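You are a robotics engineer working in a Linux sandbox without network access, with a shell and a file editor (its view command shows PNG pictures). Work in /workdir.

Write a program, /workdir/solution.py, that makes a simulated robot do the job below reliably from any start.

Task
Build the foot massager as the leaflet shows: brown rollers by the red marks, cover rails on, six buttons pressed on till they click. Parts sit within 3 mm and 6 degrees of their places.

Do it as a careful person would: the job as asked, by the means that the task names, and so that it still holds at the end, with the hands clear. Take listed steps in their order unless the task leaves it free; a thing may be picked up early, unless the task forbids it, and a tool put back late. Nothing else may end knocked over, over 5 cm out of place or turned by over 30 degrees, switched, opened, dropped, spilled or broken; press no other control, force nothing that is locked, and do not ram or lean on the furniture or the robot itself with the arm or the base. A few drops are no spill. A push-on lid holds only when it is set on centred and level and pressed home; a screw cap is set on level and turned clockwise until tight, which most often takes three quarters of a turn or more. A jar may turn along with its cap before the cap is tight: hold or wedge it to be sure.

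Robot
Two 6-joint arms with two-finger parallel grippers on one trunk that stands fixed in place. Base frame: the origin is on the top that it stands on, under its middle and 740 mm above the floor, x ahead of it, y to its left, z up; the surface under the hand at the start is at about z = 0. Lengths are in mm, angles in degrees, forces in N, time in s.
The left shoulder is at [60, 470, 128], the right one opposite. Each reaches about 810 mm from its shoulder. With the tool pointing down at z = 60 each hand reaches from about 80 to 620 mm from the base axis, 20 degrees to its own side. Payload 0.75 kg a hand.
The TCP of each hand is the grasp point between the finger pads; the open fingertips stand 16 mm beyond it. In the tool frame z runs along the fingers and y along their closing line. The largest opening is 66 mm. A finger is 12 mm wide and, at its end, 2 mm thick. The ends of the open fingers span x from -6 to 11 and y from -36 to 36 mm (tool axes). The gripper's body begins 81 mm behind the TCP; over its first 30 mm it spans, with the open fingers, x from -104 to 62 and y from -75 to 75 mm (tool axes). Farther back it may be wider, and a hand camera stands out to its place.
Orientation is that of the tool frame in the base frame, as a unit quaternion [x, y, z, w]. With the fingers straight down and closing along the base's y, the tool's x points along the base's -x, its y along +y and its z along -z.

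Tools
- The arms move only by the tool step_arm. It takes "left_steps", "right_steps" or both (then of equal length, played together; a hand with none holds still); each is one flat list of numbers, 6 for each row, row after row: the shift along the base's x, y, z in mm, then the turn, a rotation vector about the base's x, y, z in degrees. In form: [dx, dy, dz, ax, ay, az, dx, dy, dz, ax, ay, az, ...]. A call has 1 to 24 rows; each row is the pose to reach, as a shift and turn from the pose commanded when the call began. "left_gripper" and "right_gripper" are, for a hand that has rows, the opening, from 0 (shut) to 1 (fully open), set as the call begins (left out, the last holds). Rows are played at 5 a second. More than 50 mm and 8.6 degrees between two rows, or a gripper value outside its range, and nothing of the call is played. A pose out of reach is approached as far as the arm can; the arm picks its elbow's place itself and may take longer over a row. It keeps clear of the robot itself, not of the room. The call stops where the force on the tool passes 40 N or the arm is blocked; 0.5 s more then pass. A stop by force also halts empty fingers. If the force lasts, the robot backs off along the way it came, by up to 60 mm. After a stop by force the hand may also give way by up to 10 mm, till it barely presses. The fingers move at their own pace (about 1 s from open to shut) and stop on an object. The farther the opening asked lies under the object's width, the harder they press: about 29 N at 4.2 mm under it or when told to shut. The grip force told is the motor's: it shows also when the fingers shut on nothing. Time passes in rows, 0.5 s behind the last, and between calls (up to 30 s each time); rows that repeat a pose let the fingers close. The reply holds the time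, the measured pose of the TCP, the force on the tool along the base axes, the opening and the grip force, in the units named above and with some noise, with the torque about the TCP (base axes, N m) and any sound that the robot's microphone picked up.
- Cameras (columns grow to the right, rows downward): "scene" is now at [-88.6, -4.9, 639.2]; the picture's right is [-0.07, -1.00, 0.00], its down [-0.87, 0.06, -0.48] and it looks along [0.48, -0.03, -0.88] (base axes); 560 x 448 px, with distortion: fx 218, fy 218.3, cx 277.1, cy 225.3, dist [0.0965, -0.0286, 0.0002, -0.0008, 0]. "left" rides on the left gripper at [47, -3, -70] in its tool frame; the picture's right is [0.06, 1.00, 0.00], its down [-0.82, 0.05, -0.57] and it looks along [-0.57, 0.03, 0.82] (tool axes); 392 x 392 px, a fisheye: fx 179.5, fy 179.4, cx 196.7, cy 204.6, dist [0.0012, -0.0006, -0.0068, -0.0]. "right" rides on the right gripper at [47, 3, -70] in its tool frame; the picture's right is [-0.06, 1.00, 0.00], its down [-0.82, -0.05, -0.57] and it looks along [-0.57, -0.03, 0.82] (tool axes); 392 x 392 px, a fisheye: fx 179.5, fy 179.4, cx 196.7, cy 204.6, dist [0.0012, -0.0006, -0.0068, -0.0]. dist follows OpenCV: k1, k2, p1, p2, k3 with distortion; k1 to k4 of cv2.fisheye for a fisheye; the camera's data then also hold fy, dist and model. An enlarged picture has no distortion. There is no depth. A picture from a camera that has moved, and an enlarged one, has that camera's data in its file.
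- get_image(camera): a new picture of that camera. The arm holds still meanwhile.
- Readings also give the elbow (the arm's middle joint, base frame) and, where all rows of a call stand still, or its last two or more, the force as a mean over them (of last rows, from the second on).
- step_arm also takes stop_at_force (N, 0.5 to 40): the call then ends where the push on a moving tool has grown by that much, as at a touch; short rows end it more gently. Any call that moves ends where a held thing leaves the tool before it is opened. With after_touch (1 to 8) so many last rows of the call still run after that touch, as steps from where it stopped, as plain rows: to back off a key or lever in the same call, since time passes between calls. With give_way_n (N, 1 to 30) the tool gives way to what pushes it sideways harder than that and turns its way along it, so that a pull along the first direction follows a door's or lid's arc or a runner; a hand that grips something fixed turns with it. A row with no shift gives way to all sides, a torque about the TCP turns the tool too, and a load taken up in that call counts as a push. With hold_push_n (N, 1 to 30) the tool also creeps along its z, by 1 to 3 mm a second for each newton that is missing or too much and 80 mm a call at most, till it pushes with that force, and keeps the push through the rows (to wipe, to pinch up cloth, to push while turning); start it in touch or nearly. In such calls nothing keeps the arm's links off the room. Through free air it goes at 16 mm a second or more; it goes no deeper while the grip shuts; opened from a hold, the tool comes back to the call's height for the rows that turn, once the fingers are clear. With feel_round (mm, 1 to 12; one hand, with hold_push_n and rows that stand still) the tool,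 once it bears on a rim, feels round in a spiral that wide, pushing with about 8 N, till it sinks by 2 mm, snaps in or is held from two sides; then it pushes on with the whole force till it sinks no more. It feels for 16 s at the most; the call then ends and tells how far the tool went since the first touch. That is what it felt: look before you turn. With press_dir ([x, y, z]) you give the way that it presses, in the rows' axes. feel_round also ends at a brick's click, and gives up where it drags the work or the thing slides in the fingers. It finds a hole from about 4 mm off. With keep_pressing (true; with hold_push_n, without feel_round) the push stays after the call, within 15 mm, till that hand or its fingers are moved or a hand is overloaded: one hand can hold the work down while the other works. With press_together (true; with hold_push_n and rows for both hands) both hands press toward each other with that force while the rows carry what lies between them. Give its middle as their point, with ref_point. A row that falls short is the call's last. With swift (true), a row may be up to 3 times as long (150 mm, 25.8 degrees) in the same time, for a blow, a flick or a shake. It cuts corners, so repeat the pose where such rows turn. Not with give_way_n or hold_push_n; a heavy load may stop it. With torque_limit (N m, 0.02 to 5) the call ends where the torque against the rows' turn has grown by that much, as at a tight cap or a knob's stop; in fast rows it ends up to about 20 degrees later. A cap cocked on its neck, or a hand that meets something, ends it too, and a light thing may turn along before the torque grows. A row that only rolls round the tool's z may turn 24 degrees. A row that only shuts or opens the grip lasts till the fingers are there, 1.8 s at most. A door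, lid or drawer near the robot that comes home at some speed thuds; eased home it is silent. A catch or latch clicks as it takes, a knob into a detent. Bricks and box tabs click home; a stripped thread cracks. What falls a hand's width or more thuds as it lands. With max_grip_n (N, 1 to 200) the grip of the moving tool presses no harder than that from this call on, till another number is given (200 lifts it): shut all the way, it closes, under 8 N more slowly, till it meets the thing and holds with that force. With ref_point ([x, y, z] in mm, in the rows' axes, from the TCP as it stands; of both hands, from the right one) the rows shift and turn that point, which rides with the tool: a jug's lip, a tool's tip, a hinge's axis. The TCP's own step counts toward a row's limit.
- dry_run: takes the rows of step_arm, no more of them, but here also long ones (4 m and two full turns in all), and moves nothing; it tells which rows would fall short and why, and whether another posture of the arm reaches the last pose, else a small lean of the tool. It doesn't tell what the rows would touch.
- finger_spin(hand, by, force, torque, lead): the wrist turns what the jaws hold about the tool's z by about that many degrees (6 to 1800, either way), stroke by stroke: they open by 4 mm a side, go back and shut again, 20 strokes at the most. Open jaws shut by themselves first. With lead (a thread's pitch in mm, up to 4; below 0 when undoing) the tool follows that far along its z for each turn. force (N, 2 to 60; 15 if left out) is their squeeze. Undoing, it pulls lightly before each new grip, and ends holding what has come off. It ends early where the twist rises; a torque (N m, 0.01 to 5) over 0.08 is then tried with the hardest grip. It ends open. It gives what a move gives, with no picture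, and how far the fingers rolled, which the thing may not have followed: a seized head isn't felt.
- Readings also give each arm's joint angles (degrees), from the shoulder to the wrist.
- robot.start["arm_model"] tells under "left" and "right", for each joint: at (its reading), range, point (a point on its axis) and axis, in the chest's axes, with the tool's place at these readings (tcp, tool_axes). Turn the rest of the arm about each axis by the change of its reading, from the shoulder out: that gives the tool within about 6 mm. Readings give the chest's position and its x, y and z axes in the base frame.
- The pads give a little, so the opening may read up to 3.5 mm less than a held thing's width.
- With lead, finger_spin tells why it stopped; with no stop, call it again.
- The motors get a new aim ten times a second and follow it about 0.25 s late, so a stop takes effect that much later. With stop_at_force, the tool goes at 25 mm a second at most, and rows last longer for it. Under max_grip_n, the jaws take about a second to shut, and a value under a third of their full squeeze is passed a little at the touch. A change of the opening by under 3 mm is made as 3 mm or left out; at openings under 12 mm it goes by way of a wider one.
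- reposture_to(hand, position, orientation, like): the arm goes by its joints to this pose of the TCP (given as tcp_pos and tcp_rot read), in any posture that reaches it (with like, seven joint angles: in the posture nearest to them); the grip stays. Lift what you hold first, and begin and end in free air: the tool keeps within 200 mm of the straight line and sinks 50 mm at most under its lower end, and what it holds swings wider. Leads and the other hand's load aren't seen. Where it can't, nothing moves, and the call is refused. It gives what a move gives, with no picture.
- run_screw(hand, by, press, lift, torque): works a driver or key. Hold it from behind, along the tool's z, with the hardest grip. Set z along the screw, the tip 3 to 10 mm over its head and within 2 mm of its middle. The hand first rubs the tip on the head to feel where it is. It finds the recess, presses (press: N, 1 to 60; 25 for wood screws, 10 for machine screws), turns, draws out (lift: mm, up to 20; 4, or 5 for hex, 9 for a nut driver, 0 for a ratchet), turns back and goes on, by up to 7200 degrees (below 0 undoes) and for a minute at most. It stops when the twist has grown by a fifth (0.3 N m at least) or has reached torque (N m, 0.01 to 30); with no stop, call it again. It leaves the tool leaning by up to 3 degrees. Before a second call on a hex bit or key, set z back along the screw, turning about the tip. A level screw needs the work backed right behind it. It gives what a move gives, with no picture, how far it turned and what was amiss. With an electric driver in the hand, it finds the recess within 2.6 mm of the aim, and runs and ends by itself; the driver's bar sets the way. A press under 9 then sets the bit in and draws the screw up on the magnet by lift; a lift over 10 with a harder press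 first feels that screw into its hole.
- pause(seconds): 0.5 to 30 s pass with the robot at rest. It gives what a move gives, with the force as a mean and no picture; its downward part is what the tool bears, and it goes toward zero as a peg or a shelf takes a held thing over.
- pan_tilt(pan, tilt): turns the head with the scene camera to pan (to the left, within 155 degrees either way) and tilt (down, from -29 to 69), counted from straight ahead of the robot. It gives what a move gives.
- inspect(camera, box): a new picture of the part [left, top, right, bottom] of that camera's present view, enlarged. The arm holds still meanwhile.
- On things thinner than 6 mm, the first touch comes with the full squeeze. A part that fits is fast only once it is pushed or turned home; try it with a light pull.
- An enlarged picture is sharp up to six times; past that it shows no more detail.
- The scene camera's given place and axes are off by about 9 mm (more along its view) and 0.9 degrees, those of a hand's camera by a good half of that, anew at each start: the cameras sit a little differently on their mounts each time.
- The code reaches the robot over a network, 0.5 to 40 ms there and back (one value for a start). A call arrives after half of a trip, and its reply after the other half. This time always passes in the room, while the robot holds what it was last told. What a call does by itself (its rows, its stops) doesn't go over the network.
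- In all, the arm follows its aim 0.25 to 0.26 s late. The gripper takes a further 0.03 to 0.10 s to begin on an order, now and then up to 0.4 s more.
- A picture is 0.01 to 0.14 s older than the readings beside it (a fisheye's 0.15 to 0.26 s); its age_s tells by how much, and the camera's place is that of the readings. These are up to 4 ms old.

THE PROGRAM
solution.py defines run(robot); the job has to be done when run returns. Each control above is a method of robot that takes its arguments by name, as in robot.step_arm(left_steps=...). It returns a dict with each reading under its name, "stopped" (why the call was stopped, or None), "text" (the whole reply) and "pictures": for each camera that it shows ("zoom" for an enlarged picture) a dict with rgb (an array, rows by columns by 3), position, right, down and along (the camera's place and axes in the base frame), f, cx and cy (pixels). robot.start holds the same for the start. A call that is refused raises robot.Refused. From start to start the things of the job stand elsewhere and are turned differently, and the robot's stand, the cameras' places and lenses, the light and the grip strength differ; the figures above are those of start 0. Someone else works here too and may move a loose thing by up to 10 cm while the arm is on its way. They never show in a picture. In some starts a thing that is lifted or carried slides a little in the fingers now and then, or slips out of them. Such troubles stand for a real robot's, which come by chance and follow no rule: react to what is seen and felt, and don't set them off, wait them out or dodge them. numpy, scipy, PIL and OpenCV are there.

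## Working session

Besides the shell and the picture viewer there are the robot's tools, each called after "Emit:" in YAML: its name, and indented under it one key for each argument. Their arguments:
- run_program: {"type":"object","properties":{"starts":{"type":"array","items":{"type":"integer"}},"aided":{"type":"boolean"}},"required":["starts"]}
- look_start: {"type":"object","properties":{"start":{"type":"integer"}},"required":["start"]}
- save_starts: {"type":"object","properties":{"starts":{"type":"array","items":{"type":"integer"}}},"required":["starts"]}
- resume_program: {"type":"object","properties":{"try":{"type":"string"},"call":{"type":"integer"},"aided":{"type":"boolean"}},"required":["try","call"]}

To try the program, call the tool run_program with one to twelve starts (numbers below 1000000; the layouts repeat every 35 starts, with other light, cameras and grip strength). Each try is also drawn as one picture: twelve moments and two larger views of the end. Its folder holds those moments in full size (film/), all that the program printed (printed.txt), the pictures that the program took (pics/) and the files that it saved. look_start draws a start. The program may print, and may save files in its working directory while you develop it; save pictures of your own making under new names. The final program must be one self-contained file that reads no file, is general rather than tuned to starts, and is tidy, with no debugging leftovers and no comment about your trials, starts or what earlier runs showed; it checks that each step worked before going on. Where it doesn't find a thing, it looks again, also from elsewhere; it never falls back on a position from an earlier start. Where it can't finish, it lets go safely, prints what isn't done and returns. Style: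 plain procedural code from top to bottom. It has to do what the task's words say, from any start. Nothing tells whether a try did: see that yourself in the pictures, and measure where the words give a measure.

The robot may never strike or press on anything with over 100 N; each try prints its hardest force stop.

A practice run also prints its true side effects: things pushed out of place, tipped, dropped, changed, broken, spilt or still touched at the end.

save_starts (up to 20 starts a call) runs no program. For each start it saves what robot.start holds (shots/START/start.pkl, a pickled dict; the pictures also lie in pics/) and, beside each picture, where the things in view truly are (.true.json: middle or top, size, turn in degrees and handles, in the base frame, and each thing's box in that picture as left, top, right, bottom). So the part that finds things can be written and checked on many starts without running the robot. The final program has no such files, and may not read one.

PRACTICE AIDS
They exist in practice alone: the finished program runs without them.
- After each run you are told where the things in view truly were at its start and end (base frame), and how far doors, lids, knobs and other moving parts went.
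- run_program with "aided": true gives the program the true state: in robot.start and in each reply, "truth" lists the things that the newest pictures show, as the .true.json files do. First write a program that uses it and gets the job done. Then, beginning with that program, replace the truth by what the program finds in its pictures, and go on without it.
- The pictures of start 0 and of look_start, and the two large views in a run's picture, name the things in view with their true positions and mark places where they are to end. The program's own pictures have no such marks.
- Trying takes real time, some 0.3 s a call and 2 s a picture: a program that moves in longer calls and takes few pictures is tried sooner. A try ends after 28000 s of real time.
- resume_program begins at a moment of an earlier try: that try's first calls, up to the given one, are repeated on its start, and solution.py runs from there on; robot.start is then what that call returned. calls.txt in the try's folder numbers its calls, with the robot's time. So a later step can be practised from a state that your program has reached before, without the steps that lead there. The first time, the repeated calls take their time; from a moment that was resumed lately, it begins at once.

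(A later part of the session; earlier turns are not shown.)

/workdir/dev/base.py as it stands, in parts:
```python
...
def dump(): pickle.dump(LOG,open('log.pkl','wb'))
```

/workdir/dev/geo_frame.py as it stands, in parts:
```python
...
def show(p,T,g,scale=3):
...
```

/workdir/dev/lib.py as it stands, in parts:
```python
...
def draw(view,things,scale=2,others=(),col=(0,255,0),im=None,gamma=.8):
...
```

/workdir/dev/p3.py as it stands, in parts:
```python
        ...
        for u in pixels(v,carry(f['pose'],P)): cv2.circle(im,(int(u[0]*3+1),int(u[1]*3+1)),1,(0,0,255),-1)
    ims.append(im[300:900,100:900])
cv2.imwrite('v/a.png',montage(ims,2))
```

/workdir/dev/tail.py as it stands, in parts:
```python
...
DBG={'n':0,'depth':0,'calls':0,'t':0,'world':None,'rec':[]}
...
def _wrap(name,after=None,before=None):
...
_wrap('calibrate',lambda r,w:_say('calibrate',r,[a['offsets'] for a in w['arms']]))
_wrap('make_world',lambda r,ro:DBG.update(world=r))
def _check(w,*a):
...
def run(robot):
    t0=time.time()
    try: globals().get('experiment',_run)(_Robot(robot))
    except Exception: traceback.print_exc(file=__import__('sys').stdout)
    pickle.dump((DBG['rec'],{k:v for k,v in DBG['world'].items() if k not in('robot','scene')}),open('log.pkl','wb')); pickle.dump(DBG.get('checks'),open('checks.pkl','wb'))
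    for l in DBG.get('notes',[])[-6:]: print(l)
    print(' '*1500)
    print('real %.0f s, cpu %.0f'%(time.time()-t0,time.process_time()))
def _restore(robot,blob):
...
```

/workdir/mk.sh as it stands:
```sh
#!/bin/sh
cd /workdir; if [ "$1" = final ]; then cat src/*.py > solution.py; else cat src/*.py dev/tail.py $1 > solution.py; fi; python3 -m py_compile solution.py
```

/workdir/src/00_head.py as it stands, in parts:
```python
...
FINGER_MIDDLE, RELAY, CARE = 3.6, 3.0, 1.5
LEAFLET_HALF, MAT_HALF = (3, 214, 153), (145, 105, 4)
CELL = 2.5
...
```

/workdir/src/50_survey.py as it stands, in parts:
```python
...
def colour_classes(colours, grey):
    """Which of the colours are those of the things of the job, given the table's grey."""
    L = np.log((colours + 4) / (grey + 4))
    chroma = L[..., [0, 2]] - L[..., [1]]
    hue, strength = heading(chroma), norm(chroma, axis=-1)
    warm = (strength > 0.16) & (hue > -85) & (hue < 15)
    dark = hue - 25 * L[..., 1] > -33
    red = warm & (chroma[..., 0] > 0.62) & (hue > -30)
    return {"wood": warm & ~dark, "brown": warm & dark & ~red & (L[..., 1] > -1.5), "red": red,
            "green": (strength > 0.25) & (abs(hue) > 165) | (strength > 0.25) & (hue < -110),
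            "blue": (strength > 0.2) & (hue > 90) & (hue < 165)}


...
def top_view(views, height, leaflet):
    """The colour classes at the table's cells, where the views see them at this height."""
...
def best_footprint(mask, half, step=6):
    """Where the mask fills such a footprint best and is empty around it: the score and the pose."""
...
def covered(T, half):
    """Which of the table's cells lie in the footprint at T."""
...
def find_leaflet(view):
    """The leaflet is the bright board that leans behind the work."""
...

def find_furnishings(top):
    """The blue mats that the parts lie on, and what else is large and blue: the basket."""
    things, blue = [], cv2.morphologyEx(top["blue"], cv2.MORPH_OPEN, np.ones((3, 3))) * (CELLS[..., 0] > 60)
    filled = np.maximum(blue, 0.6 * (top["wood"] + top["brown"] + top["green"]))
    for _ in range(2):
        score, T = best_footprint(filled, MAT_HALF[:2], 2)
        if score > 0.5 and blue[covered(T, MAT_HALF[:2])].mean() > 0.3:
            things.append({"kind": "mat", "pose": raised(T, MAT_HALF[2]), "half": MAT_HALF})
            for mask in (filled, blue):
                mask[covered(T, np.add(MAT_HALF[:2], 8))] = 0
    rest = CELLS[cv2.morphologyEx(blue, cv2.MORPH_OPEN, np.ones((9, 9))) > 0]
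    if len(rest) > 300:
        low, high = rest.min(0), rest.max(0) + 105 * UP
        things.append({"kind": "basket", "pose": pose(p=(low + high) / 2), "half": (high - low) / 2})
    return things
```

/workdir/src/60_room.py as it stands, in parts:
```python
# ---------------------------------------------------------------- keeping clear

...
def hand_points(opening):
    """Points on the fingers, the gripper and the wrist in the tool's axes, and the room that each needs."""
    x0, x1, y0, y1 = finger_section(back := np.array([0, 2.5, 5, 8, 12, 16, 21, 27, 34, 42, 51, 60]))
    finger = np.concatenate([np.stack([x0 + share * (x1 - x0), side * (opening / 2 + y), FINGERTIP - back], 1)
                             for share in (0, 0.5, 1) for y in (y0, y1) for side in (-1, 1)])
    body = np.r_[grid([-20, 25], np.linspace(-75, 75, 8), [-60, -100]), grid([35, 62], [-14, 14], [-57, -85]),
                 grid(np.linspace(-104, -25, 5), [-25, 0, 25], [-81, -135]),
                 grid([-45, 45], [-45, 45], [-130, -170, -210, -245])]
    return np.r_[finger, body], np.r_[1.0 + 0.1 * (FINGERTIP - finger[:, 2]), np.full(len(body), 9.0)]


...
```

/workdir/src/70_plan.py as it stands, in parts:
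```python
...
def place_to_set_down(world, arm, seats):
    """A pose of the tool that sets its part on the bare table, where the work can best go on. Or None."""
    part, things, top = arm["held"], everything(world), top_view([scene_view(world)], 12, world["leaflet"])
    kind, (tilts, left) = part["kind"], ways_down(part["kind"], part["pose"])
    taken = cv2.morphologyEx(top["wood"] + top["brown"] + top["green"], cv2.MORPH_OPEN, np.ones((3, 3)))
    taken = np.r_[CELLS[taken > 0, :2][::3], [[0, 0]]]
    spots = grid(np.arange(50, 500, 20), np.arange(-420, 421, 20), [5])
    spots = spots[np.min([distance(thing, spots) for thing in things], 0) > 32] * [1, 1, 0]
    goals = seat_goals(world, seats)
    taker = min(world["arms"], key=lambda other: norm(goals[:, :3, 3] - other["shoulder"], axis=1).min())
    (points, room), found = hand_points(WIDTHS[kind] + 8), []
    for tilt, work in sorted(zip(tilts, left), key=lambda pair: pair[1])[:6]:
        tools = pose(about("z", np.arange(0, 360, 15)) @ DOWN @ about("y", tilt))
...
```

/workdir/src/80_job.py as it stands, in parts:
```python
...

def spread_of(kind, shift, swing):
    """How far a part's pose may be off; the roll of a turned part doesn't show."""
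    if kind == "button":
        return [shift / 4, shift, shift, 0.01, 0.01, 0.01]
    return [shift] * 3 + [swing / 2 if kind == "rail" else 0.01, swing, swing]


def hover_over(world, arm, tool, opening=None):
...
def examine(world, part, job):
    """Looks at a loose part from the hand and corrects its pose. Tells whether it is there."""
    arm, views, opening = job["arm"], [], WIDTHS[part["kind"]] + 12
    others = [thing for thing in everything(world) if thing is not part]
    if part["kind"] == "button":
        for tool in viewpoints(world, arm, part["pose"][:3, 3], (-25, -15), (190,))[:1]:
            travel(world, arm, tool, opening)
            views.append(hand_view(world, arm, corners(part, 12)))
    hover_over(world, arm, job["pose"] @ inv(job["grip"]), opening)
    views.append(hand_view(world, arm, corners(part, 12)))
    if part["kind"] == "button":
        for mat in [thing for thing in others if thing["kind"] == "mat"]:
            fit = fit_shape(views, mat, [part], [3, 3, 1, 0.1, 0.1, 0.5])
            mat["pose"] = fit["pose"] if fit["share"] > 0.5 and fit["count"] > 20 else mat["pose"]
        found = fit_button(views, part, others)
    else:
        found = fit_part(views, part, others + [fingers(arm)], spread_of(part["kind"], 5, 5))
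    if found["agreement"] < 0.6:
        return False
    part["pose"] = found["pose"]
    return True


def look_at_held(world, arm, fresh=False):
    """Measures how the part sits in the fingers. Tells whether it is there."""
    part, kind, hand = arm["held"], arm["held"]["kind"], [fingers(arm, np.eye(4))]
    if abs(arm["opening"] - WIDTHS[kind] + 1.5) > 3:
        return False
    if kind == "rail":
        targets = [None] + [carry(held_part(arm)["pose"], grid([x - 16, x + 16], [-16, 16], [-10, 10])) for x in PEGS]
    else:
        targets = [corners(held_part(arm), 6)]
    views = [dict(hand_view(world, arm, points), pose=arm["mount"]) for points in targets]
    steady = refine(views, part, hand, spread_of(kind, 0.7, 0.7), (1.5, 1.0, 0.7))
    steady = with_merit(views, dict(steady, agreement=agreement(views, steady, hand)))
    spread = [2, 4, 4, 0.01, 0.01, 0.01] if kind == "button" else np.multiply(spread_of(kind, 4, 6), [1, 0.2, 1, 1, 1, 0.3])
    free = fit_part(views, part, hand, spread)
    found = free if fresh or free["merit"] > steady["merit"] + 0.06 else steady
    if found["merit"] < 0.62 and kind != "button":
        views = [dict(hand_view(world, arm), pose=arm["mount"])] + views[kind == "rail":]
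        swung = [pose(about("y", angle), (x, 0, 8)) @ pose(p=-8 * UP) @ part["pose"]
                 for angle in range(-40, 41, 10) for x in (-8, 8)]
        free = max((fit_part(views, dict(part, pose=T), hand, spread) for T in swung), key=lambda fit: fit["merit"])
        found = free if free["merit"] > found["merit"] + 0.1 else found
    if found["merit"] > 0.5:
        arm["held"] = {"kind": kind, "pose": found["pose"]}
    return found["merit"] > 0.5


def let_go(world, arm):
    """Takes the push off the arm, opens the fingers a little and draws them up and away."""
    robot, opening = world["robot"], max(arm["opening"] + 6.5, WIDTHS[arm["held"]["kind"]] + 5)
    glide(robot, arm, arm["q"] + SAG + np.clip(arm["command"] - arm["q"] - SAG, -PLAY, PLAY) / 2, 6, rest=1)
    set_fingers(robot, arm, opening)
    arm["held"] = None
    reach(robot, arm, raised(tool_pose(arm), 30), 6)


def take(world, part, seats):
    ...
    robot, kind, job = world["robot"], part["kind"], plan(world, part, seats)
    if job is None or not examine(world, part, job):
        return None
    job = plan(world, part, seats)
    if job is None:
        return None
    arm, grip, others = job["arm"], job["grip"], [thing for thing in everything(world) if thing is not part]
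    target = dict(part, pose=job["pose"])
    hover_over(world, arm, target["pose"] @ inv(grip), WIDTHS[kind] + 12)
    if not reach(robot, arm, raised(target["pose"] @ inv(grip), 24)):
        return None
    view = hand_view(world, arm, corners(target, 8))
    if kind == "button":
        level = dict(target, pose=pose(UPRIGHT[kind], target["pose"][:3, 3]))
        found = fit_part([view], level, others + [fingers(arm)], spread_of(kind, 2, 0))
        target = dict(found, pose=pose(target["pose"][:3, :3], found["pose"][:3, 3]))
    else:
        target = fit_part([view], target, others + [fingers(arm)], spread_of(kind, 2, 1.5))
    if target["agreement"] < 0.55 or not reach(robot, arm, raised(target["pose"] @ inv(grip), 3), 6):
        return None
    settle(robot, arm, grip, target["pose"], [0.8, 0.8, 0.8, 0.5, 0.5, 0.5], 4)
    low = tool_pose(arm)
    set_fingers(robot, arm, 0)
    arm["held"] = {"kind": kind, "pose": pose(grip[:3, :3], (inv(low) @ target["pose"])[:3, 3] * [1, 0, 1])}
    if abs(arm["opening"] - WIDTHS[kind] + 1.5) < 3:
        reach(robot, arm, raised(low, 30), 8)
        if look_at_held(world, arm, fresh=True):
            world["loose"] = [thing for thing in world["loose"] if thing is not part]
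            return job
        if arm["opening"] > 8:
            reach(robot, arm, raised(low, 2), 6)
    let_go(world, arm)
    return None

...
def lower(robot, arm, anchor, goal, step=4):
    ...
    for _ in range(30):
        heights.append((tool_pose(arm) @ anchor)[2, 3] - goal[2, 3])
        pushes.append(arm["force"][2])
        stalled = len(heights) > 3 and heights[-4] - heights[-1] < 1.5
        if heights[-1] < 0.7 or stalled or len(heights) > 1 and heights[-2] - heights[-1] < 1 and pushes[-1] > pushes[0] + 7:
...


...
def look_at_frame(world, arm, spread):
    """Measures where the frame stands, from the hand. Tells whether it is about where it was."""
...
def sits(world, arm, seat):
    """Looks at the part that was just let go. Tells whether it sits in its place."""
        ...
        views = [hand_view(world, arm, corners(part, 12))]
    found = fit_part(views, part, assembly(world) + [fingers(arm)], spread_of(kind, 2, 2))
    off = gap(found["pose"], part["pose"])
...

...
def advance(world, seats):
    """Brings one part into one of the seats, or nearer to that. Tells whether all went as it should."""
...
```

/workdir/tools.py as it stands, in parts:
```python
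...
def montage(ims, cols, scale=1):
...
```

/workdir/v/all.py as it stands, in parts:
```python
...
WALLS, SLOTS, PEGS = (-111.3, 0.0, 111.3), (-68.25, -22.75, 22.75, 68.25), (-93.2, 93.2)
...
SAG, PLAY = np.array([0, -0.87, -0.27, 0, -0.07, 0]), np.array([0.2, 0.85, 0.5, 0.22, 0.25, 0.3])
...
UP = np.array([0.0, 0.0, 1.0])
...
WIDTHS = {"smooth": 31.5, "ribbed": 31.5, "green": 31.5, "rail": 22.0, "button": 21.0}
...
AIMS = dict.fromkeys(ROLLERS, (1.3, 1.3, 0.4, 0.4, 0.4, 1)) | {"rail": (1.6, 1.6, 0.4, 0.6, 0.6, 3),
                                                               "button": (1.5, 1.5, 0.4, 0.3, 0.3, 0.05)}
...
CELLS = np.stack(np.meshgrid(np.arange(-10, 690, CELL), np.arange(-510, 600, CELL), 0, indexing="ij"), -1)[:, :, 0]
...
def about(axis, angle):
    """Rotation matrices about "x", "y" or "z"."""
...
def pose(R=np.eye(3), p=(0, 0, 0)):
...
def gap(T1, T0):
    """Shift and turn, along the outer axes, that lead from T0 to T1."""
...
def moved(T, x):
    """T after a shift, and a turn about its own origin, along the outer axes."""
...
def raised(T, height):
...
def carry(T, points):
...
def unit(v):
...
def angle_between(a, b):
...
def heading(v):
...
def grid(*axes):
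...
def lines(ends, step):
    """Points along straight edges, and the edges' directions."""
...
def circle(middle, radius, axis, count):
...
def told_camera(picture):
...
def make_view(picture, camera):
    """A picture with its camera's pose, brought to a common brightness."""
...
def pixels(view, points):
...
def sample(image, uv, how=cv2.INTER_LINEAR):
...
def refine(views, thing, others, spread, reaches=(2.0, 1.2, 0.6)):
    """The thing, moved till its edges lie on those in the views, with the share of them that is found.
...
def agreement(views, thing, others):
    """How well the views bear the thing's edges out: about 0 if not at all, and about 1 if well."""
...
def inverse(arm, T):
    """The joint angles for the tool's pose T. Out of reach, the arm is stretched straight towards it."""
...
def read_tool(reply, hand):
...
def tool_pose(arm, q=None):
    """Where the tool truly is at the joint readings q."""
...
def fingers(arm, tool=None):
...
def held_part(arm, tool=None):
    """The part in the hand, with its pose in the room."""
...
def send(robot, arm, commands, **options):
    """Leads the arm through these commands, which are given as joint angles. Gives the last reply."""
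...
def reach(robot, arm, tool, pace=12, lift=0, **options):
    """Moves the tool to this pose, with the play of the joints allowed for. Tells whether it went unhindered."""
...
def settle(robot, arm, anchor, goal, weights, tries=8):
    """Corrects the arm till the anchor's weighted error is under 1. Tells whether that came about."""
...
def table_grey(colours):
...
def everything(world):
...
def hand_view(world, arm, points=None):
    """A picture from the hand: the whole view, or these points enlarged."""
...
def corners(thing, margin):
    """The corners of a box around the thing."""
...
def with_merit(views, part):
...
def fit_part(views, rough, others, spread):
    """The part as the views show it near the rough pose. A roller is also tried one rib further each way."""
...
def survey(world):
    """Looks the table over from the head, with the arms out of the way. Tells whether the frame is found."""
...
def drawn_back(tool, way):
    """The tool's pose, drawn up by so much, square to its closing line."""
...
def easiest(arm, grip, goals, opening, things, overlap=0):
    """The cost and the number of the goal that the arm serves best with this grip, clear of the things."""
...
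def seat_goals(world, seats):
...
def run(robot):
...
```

View /workdir/v/a.png

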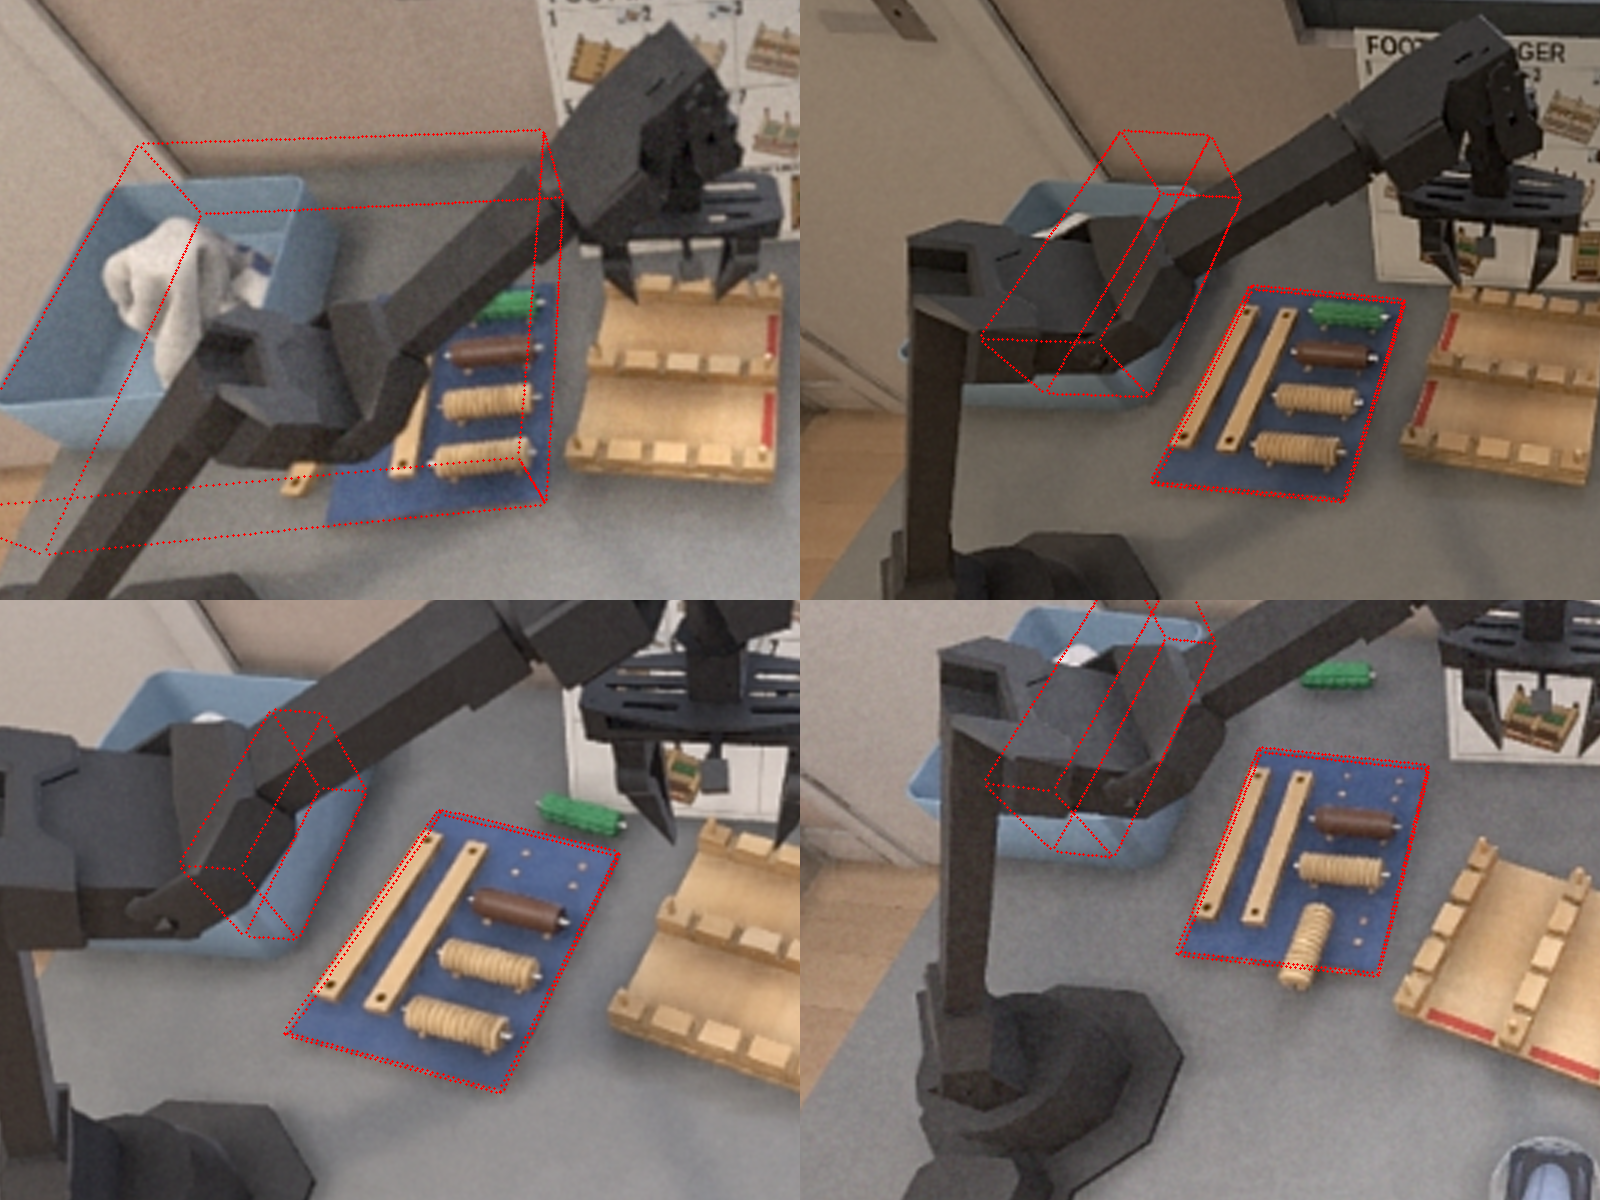

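```bash
cd /workdir; cat > dev/p4.py <<'E'
exec(open('/workdir/dev/lib.py').read())
for n in range(0,35,2):
    S=pickle.load(open(f'shots/{n}/start.pkl','rb')); p=S['pictures']['scene']; v=make_view(p,told_camera(p))
    col=sample(v['rgb'].astype(np.float32),pixels(v,CELLS+8*UP)); grey=table_grey(col[(abs(CELLS[...,1])<450)&(CELLS[...,0]<500)])
    L=np.log((col+4)/(grey+4)); ch=L[...,[0,2]]-L[...,[1]]; hue=heading(ch)%360; st=norm(ch,axis=-1)
    b=(st>.2)&(hue>90)&(hue<200)
    m=b&(abs(CELLS[...,1])<400)&(CELLS[...,0]>150); k=b&(CELLS[...,1]>500)
    print(n,'mat',np.percentile(hue[m],[5,25,50,75,90]).round(),np.median(st[m]).round(2),'basket',np.percentile(hue[k],[5,25,50,75,95]).round(),np.median(st[k]).round(2))
E
export OMP_NUM_THREADS=1; python3 dev/p4.py
```

```text
0 mat [102. 115. 119. 122. 124.] 0.39 basket [131. 138. 140. 141. 143.] 0.21
2 mat [106. 117. 121. 123. 125.] 0.4 basket [137. 140. 143. 144. 146.] 0.24
4 mat [105. 116. 120. 123. 125.] 0.4 basket [131. 138. 142. 145. 147.] 0.23
6 mat [104. 115. 119. 122. 124.] 0.38 basket [131. 135. 138. 142. 145.] 0.21
8 mat [106. 117. 120. 122. 123.] 0.4 basket [129. 132. 134. 135. 141.] 0.25
10 mat [102. 114. 119. 122. 124.] 0.38 basket [128. 131. 135. 139. 146.] 0.22
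12 mat [103. 115. 119. 122. 124.] 0.42 basket [130. 136. 141. 143. 146.] 0.28
14 mat [104. 115. 120. 124. 127.] 0.39 basket [134. 139. 142. 144. 149.] 0.23
16 mat [103. 115. 120. 122. 125.] 0.4 basket [126. 134. 137. 140. 143.] 0.24
18 mat [105. 116. 120. 123. 125.] 0.38 basket [133. 135. 136. 138. 141.] 0.23
20 mat [102. 115. 119. 121. 123.] 0.4 basket [126. 129. 131. 132. 133.] 0.26
22 mat [104. 116. 120. 124. 127.] 0.4 basket [133. 138. 141. 143. 146.] 0.3
24 mat [106. 116. 120. 122. 124.] 0.39 basket [135. 138. 140. 142. 143.] 0.22
26 mat [102. 114. 119. 122. 125.] 0.4 basket [132. 139. 142. 145. 150.] 0.22
28 mat [108. 118. 121. 123. 124.] 0.41 basket [136. 139. 141. 142. 145.] 0.25
30 mat [100. 112. 118. 122. 125.] 0.42 basket [127. 132. 135. 138. 145.] 0.27
32 mat [108. 119. 122. 124. 125.] 0.42 basket [135. 138. 141. 143. 146.] 0.22
34 mat [106. 116. 119. 122. 123.] 0.39 basket [127. 130. 132. 134. 139.] 0.26
```

```bash
cd /workdir; python3 - <<'E'
def sub(f,a,b):
    s=open(f).read(); assert s.count(a)==1,(f,a,s.count(a)); open(f,'w').write(s.replace(a,b))
f='src/50_survey.py'
sub(f,'''            "blue": (strength > 0.2) & (hue > 90) & (hue < 165)}''','''            "blue": (strength > 0.2) & (hue > 90) & (hue < 135),
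            "pale blue": (strength > 0.15) & (hue > 126) & (hue < 165)}''')
s=open(f).read(); a=s.index('def find_furnishings'); b=s.index('# ------',a) if '# ------' in s[a:] else len(s)
s=s[:a]+'''def opened(mask, size):
    """The mask without what is narrower than so many cells."""
    return cv2.morphologyEx(mask, cv2.MORPH_OPEN, np.ones((size, size)))


def find_furnishings(top):
    """The blue mats that the parts lie on, and the pale blue basket."""
    things, blue, pale = [], opened(top["blue"], 3), top["pale blue"] * (CELLS[..., 0] > 60)
    filled = np.maximum(blue, 0.6 * (top["wood"] + top["brown"] + top["green"])) * (1 - opened(pale, 9))
    for _ in range(2):
        score, T = best_footprint(filled, MAT_HALF[:2], 2)
        if score > 0.5 and blue[covered(T, MAT_HALF[:2])].mean() > 0.3:
            things.append({"kind": "mat", "pose": raised(T, MAT_HALF[2]), "half": MAT_HALF})
            for mask in (filled, pale):
                mask[covered(T, np.add(MAT_HALF[:2], 8))] = 0
    basket = CELLS[opened(pale, 9) > 0]
    if len(basket) > 300:
        low, high = np.percentile(basket, 0.5, axis=0) - 8, np.percentile(basket, 99.5, axis=0) + BASKET_HEIGHT * UP
        things.append({"kind": "basket", "pose": pose(p=(low + high) / 2), "half": (high - low) / 2})
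    return things
'''+s[b:]
open(f,'w').write(s)
sub('src/00_head.py','LEAFLET_HALF, MAT_HALF = (3, 214, 153), (145, 105, 4)','LEAFLET_HALF, MAT_HALF, BASKET_HEIGHT = (3, 214, 153), (145, 105, 4), 92')
sub('src/70_plan.py','''cv2.morphologyEx(top["wood"] + top["brown"] + top["green"], cv2.MORPH_OPEN, np.ones((3, 3)))''','''opened(top["wood"] + top["brown"] + top["green"], 3)''')
sub('src/60_room.py','''    body = np.r_[grid([-20, 25], np.linspace(-75, 75, 8), [-60, -100]), grid([35, 62], [-14, 14], [-57, -85]),
''','''    body = np.r_[grid([-20, 25], np.linspace(-75, 75, 8), [-81, -110]), grid([35, 62], [-14, 14], [-57, -85]),
                 grid([-20, 25], np.multiply([-1, -0.5, 0.5, 1], opening / 2 + 36), [-55]),
''')
E
sed -i 's/ims.append(im\[300:900,100:900\])/ims.append(cv2.resize(im[200:1100,0:1680],None,fx=.47,fy=.47,interpolation=cv2.INTER_AREA))/' dev/p3.py
cat >> dev/p3.py <<'E'
for n in range(35):
    S=pickle.load(open(f'shots/{n}/start.pkl','rb')); p=S['pictures']['scene']; v=make_view(p,told_camera(p)); L=find_leaflet(v)
    F=find_furnishings(top_view([v],8,L)); print(n,[(f['kind'],*(f['pose'][:2,3]-(np.array(f['half'][:2]) if f['kind']=='basket' else 0)).astype(int).tolist()) for f in F])
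E
export OMP_NUM_THREADS=1; python3 dev/p3.py 19 4 | tail -35; ls runs/019_start5/pics | grep scene | head -3; python3 - <<'E'
import cv2,glob,sys
sys.path.insert(0,'/workdir')
exec(open('/workdir/dev/lib.py').read())
import json
ims=[]
for run in('019_start5','019_start12'):
    rec,W=pickle.load(open(f'runs/{run}/log.pkl','rb'))
    f=sorted(glob.glob(f'runs/{run}/pics/*_scene.png'),key=lambda s:int(s.split('/')[-1].split('_')[0]))[-1]; j=json.load(open(f[:-4]+'.json'))
    S=pickle.load(open('shots/%s/start.pkl'%run.split('start')[1],'rb'))['pictures']['scene']
    p=dict(S,rgb=cv2.imread(f)[:,:,::-1],**{k:j[k] for k in('position','right','down','along')})
    v=make_view(p,W['scene error']@told_camera(p)); im=draw(v,[],3)
    for f in find_furnishings(top_view([v],8,W['leaflet'])):
        c=grid(*[(-1,1)]*3)*f['half']; P=lines([(a,b) for a,b in itertools.combinations(c,2) if (a!=b).sum()==1],5)[0]
        for u in pixels(v,carry(f['pose'],P)): cv2.circle(im,(int(u[0]*3+1),int(u[1]*3+1)),1,(0,0,255),-1)
    ims.append(im[300:950,100:1500])
cv2.imwrite('v/a.png',montage(ims,1))
E
```

```text
0 [('mat', 307, -237), ('mat', 312, 312), ('basket', 274, 462)]
1 [('mat', 367, -257), ('mat', 377, 310), ('basket', 334, 467)]
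2 [('mat', 357, -250), ('mat', 357, 312), ('basket', 602, 487)]
3 [('mat', 342, -252), ('mat', 322, 292), ('basket', 494, 454)]
4 [('mat', 335, -237), ('mat', 340, 315), ('basket', 292, 467)]
5 [('mat', 362, -242), ('mat', 337, 332), ('basket', 312, 464)]
6 [('mat', 382, -255), ('mat', 362, 332), ('basket', 332, 492)]
7 [('mat', 357, -255), ('mat', 322, 307), ('basket', 574, 471)]
8 [('mat', 355, -250), ('mat', 352, 305), ('basket', 307, 454)]
9 [('mat', 365, -250), ('mat', 370, 302), ('basket', 317, 467)]
10 [('mat', 352, -240), ('mat', 372, 317), ('basket', 332, 487)]
11 [('mat', 395, -250), ('mat', 342, 290), ('basket', 629, 524)]
12 [('mat', 360, -250), ('mat', 342, 317), ('basket', 572, 492)]
13 [('mat', 347, -247), ('mat', 347, 315), ('basket', 290, 462)]
14 [('mat', 350, -227), ('mat', 340, 305), ('basket', 554, 497)]
15 [('mat', 340, -227), ('mat', 350, 315), ('basket', 304, 467)]
16 [('mat', 347, -300), ('mat', 345, 270), ('basket', 312, 440)]
17 [('mat', 365, -247), ('mat', 350, 317), ('basket', 332, 479)]
18 [('mat', 350, -232), ('mat', 330, 330), ('basket', 299, 467)]
19 [('mat', 360, -285), ('basket', 319, 419)]
20 [('mat', 357, -255), ('mat', 327, 325), ('basket', 322, 464)]
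21 [('mat', 360, -237), ('mat', 355, 330), ('basket', 307, 492)]
22 [('mat', 390, -255), ('mat', 377, 317), ('basket', 609, 504)]
23 [('mat', 352, -240), ('mat', 337, 307), ('basket', 569, 479)]
24 [('mat', 337, -235), ('mat', 332, 317), ('basket', 299, 457)]
25 [('mat', 347, -305), ('mat', 327, 265), ('basket', 549, 439)]
26 [('mat', 362, 312), ('mat', 367, -235), ('basket', 309, 479)]
27 [('mat', 362, -247), ('mat', 362, 305), ('basket', 312, 464)]
28 [('mat', 345, -245), ('mat', 355, 307), ('basket', 557, 472)]
29 [('mat', 357, -237), ('mat', 340, 312), ('basket', 564, 489)]
30 [('mat', 365, -235), ('mat', 325, 307), ('basket', 322, 484)]
31 [('mat', 352, -237), ('mat', 350, 337), ('basket', 317, 492)]
32 [('mat', 342, -232), ('mat', 340, 322), ('basket', 287, 487)]
33 [('mat', 340, -237), ('mat', 310, 312)]
34 [('mat', 370, -252), ('mat', 370, 325), ('basket', 314, 474)]
000_scene.json
000_scene.png
005_scene.json
```

View /workdir/v/a.png

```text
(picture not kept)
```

```bash
cd /workdir; python3 - <<'E'
def sub(f,a,b):
    s=open(f).read(); assert s.count(a)==1,(f,a,s.count(a)); open(f,'w').write(s.replace(a,b))
f='src/80_job.py'
sub(f,'''def spread_of(kind, shift, swing):
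    """How far a part's pose may be off; the roll of a turned part doesn't show."""
    if kind == "button":
        return [shift / 4, shift, shift, 0.01, 0.01, 0.01]
    return [shift] * 3 + [swing / 2 if kind == "rail" else 0.01, swing, swing]
''','''def spread_of(part, shift, swing):
    """How far a part's pose may be off. The roll of a turned part doesn't show, nor does a button's depth."""
    if part["kind"] == "button":
        return np.r_[shift * (1 - 0.75 * abs(part["pose"][2, :3])), 0.01, 0.01, 0.01]
    return np.r_[[shift] * 3, swing / 2 if part["kind"] == "rail" else 0.01, swing, swing]
''')
s=open(f).read()
s=s.replace('spread_of(part["kind"], 5, 5)','spread_of(part, 5, 5)').replace('spread_of(kind, 2, 2)','spread_of(part, 2, 2)')
s=s.replace('''[], WIDTHS[part["kind"]] + 12''','''[], job["opening"]''')
s=s.replace('''    part["pose"] = found["pose"]
''','''    part.update(pose=found["pose"], flat=found.get("flat", True))
''')
a=s.index('def look_at_held'); b=s.index('def let_go')
s=s[:a]+'''def holds(arm):
    """Whether the opening is that of a grip on the part."""
    return abs(arm["opening"] - WIDTHS[arm["held"]["kind"]] + 1.5) < 3


def look_at_held(world, arm, fresh=False):
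    """Measures how the part sits in the fingers. Tells whether it is there."""
    part, kind, hand = arm["held"], arm["held"]["kind"], [fingers(arm, np.eye(4))]
    if not holds(arm):
        return False
    if kind == "rail":
        targets = [None] + [carry(held_part(arm)["pose"], grid([x - 16, x + 16], [-16, 16], [-10, 10])) for x in PEGS]
    else:
        targets = [corners(held_part(arm), 6)]
    views = [dict(hand_view(world, arm, points), pose=arm["mount"]) for points in targets]
    steady = refine(views, part, hand, spread_of(part, 0.7, 0.7), (1.5, 1.0, 0.7))
    steady = with_merit(views, dict(steady, agreement=agreement(views, steady, hand)))
    spread = [3, 3, 3, 0.01, 0.01, 0.01] if kind == "button" else spread_of(part, 4, 6) * [1, 0.2, 1, 1, 1, 0.3]
    free = fit_part(views, part, hand, spread)
    if kind == "button" and not fresh and norm(gap(free["pose"], part["pose"])) < 3.2:
        steady = free = steady if norm(gap(steady["pose"], part["pose"])) > 0.8 else dict(steady, pose=part["pose"])
    found = free if fresh or free["merit"] > steady["merit"] + 0.06 else steady
    if found["merit"] < 0.62 and kind != "button":
        views = [dict(hand_view(world, arm), pose=arm["mount"])] + views[kind == "rail":]
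        swung = [pose(about("y", angle), (x, 0, 8)) @ pose(p=-8 * UP) @ part["pose"]
                 for angle in range(-40, 41, 10) for x in (-8, 8)]
        free = max((fit_part(views, dict(part, pose=T), hand, spread) for T in swung), key=lambda fit: fit["merit"])
        found = free if free["merit"] > found["merit"] + 0.1 else found
    if found["merit"] > 0.5:
        arm["held"] = {"kind": kind, "pose": found["pose"]}
    return found["merit"] > 0.5


'''+s[b:]
a=s.index('    hover_over(world, arm, target["pose"] @ inv(grip), WIDTHS'); b=s.index('    settle(robot, arm, grip, target')
s=s[:a]+'''    hover_over(world, arm, drawn_back(target["pose"] @ inv(grip), 30), job["opening"])
    if not reach(robot, arm, drawn_back(target["pose"] @ inv(grip), 28)):
        return None
    view = hand_view(world, arm, corners(target, 8))
    target = fit_part([view], target, others + [fingers(arm)], spread_of(target, 2, 1.5))
    if target["agreement"] < 0.55:
        return None
    if job["opening"] < WIDTHS[kind] + 10:
        settle(robot, arm, np.eye(4), drawn_back(target["pose"] @ inv(grip), 16), [1, 1, 0.5, 0.5, 0.5, 0.5], 4)
    if not reach(robot, arm, drawn_back(target["pose"] @ inv(grip), 3), 6):
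        return None
'''+s[b:]
s=s.replace('''    if abs(arm["opening"] - WIDTHS[kind] + 1.5) < 3:
        reach(robot, arm, raised(low, 30), 8)''','''    if holds(arm):
        reach(robot, arm, drawn_back(low, 30), 8)''')
s=s.replace('''    reach(robot, arm, raised(tool_pose(arm), 30), 6)''','''    reach(robot, arm, drawn_back(tool_pose(arm), 30), 6)''')
s=s.replace('''stalled = len(heights) > 3 and heights[-4] - heights[-1] < 1.5''','''stalled = len(heights) > 6 and heights[-7] - heights[-1] < 1.5''')
open(f,'w').write(s)
t=open('dev/tail.py').read()
t=t.replace("_wrap('make_world'","""def _fly(r,ro,arm,*a,**k):
    DBG.setdefault('lags',[]).append((DBG['calls'],arm['hand'],arm['command']-arm['q']-SAG,arm['way'].copy()))
_wrap('fly',_fly)
_wrap('make_world'""").replace("pickle.dump(DBG.get('checks')","pickle.dump(DBG.get('lags'),open('lags.pkl','wb')); pickle.dump(DBG.get('checks')").replace("' '*1500","' '*2400")
open('dev/tail.py','w').write(t)
E
cat > dev/blob.py <<'E'
import sys,pickle,zlib,base64
C=pickle.load(open('/workdir/runs/%s/checks.pkl'%sys.argv[1],'rb'))
if len(sys.argv)<3: print(list(C))
else: open('/workdir/dev/blob.txt','w').write('BLOB=%r\n'%base64.b64encode(zlib.compress(C[int(sys.argv[2])])).decode())
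E
python3 dev/blob.py 019_start5; python3 dev/blob.py 019_start5 581; wc -c dev/blob.txt; sed -n '578,584p' runs/019_start5/calls.txt | cut -c1-150
cat > dev/x2.py <<'E'
def _resume(robot):
    W=_restore(robot,BLOB)
    for a in W['arms']: a['q']=inverse(a,read_tool(robot.start,a['hand']))
    return W
def experiment(robot):
    W=_resume(robot); survey(W); seats0=W['steps'][5]
    offs=iter([(2.5,0),(0,2.5),(-2.5,0),(0,-2.5),(2,2),(-2,-2)]*3)
    global fit_on
    def fit_on(W,arm,seats):
        goals=seat_goals(W,seats); _,k=easiest(arm,arm['held']['pose'],goals,26,everything(W))
        seat=seats[k*len(seats)//len(goals)]; place=inv(W['frame']['pose'])@goals[k]
        hover_over(W,arm,goals[k]@inv(arm['held']['pose']))
        look_at_held(W,arm); look_at_frame(W,arm,[4,4,2,.5,.5,2])
        reach(robot,arm,raised(W['frame']['pose']@place,15.5)@inv(arm['held']['pose']),8)
        look_at_held(W,arm); look_at_frame(W,arm,[2,2,1,.4,.4,1])
        goal=W['frame']['pose']@place; anchor=arm['held']['pose']; tool=goal@inv(anchor)
        ey=unit(tool[:3,1]*[1,1,0]); ex=np.cross(ey,-UP); dx,dy=next(offs); arm['clicked']=False
        def E():
            e=gap(tool_pose(arm)@anchor,goal)[:3]; return '(%.1f %.1f %.1f)'%(e@ex,e@ey,e[2])
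        settle(robot,arm,anchor,raised(moved(goal,np.r_[dx*ex+dy*ey,0,0,0]),10.5),AIMS['button'])
        e0=E(); t0=DBG['t']
        r=send(robot,arm,np.tile(arm['command'],(2,1)),hold_push_n=16,feel_round=3,press_dir=[0,0,-1])
        print('FEEL',arm['hand'],'tilt %.0f'%angle_between(tool[:3,2],-UP),(dx,dy),e0,'->',E(),'click',arm['clicked'],arm['force'],'%.0fs'%(DBG['t']-t0),[l for l in r['text'].split('\n') if 'first touch' in l],str(r['stopped'])[30:90])
        if arm['clicked']:
            let_go(W,arm); seat['filled']=sits(W,arm,seat); return True
        reach(robot,arm,raised(tool_pose(arm),20),5); return False
    for _ in range(14):
        seats=[s for s in seats0 if not s['filled']]
        if not seats: break
        if not advance(W,seats): survey(W)
E
cat dev/blob.txt dev/x2.py > dev/x.py; ./mk.sh dev/x.py
```

```text
[50, 87, 129, 199, 237, 271, 312, 349, 392, 406, 448, 515, 581, 634, 663, 701, 759, 903, 963, 1151, 1203, 1231, 1299, 1325, 1350]
3888 dev/blob.txt
578 814.5 s step_arm
579 816.0 s step_arm
580 818.9 s step_arm
581 818.9 s get_image
582 820.8 s step_arm
583 825.1 s step_arm
584 829.1 s step_arm
```

Emit:
resume_program:
  try: "019_start5"
  call: 581

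```text
start 5: the program ran to its end; ended at 1685 s after 453 calls; force stops 1, the hardest at 45 N; side effects: none; picture: runs/020_start5/film.png
truly, at the start (base frame, mm): roller frame middle [355.0, 27.0, 29.0], turned 93.0 degrees; smooth foot roller middle [365.0, 281.0, 23.0], turned -91.0 degrees; ribbed foot roller middle [233.0, 283.0, 23.0], turned -91.0 degrees; knobbed foot roller middle [464.0, 290.0, 23.0], turned -5.0 degrees; ribbed foot roller middle [299.0, 282.0, 23.0], turned -91.0 degrees; smooth foot roller middle [323.0, -200.0, 23.0], turned -90.0 degrees; ribbed foot roller middle [487.0, -210.0, 23.0], turned -91.0 degrees; knobbed foot roller middle [143.0, -78.0, 16.0], turned 27.0 degrees; ribbed foot roller middle [389.0, -200.0, 23.0], turned -90.0 degrees; cover rail middle [332.0, 362.0, 14.0], turned -91.0 degrees; cover rail middle [333.0, 413.0, 14.0], turned -91.0 degrees; cover rail middle [355.0, -281.0, 14.0], turned -90.0 degrees; wooden button middle [101.0, -320.0, 9.0], turned -135.0 degrees; wooden button middle [279.0, -362.0, 12.0], turned -29.0 degrees; wooden button middle [336.0, -397.0, 10.0], turned 167.0 degrees; wooden button middle [380.0, -333.0, 17.0], turned -90.0 degrees
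truly, at the end (base frame, mm): roller frame middle [355.0, 26.0, 29.0], turned 93.0 degrees; smooth foot roller middle [421.0, 85.0, 31.0], turned -87.0 degrees; ribbed foot roller middle [282.0, 78.0, 31.0], turned -87.0 degrees; knobbed foot roller middle [329.0, 80.0, 31.0], turned -87.0 degrees; ribbed foot roller middle [376.0, 82.0, 31.0], turned -87.0 degrees; smooth foot roller middle [426.0, -25.0, 31.0], turned 93.0 degrees; ribbed foot roller middle [289.0, -32.0, 31.0], turned 93.0 degrees; knobbed foot roller middle [334.0, -30.0, 31.0], turned 93.0 degrees; ribbed foot roller middle [380.0, -28.0, 31.0], turned 93.0 degrees; cover rail middle [350.0, 137.0, 42.0], turned -87.0 degrees; cover rail middle [355.0, 26.0, 42.0], turned -87.0 degrees; cover rail middle [360.0, -84.0, 42.0], turned -87.0 degrees; wooden button middle [453.0, -80.0, 57.0], turned -20.0 degrees; wooden button middle [442.0, 142.0, 57.0], turned -13.0 degrees; wooden button middle [256.0, 133.0, 57.0], turned 38.0 degrees; wooden button middle [267.0, -89.0, 57.0], turned 42.0 degrees
 2) moved [ 0.58 -0.73  0.29 -0.    0.   -0.  ] agr 1.22
[453 1685s]  sits True
                                                                                                                                                                                                                                                                                                                                                                                                                                                                                                                                                                                                                                                                                                                                                                                                                                                                                                                                                                                                                                                                                                                                                                                                                                                                          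                                                                                                                                                                                                                                                                                                                                                                                                                                                                                                                                                                                                                                                                                                                                                                                                                                                                                                                                                                                                                                                                                                                                                                                                                      
real 448 s, cpu 61
```

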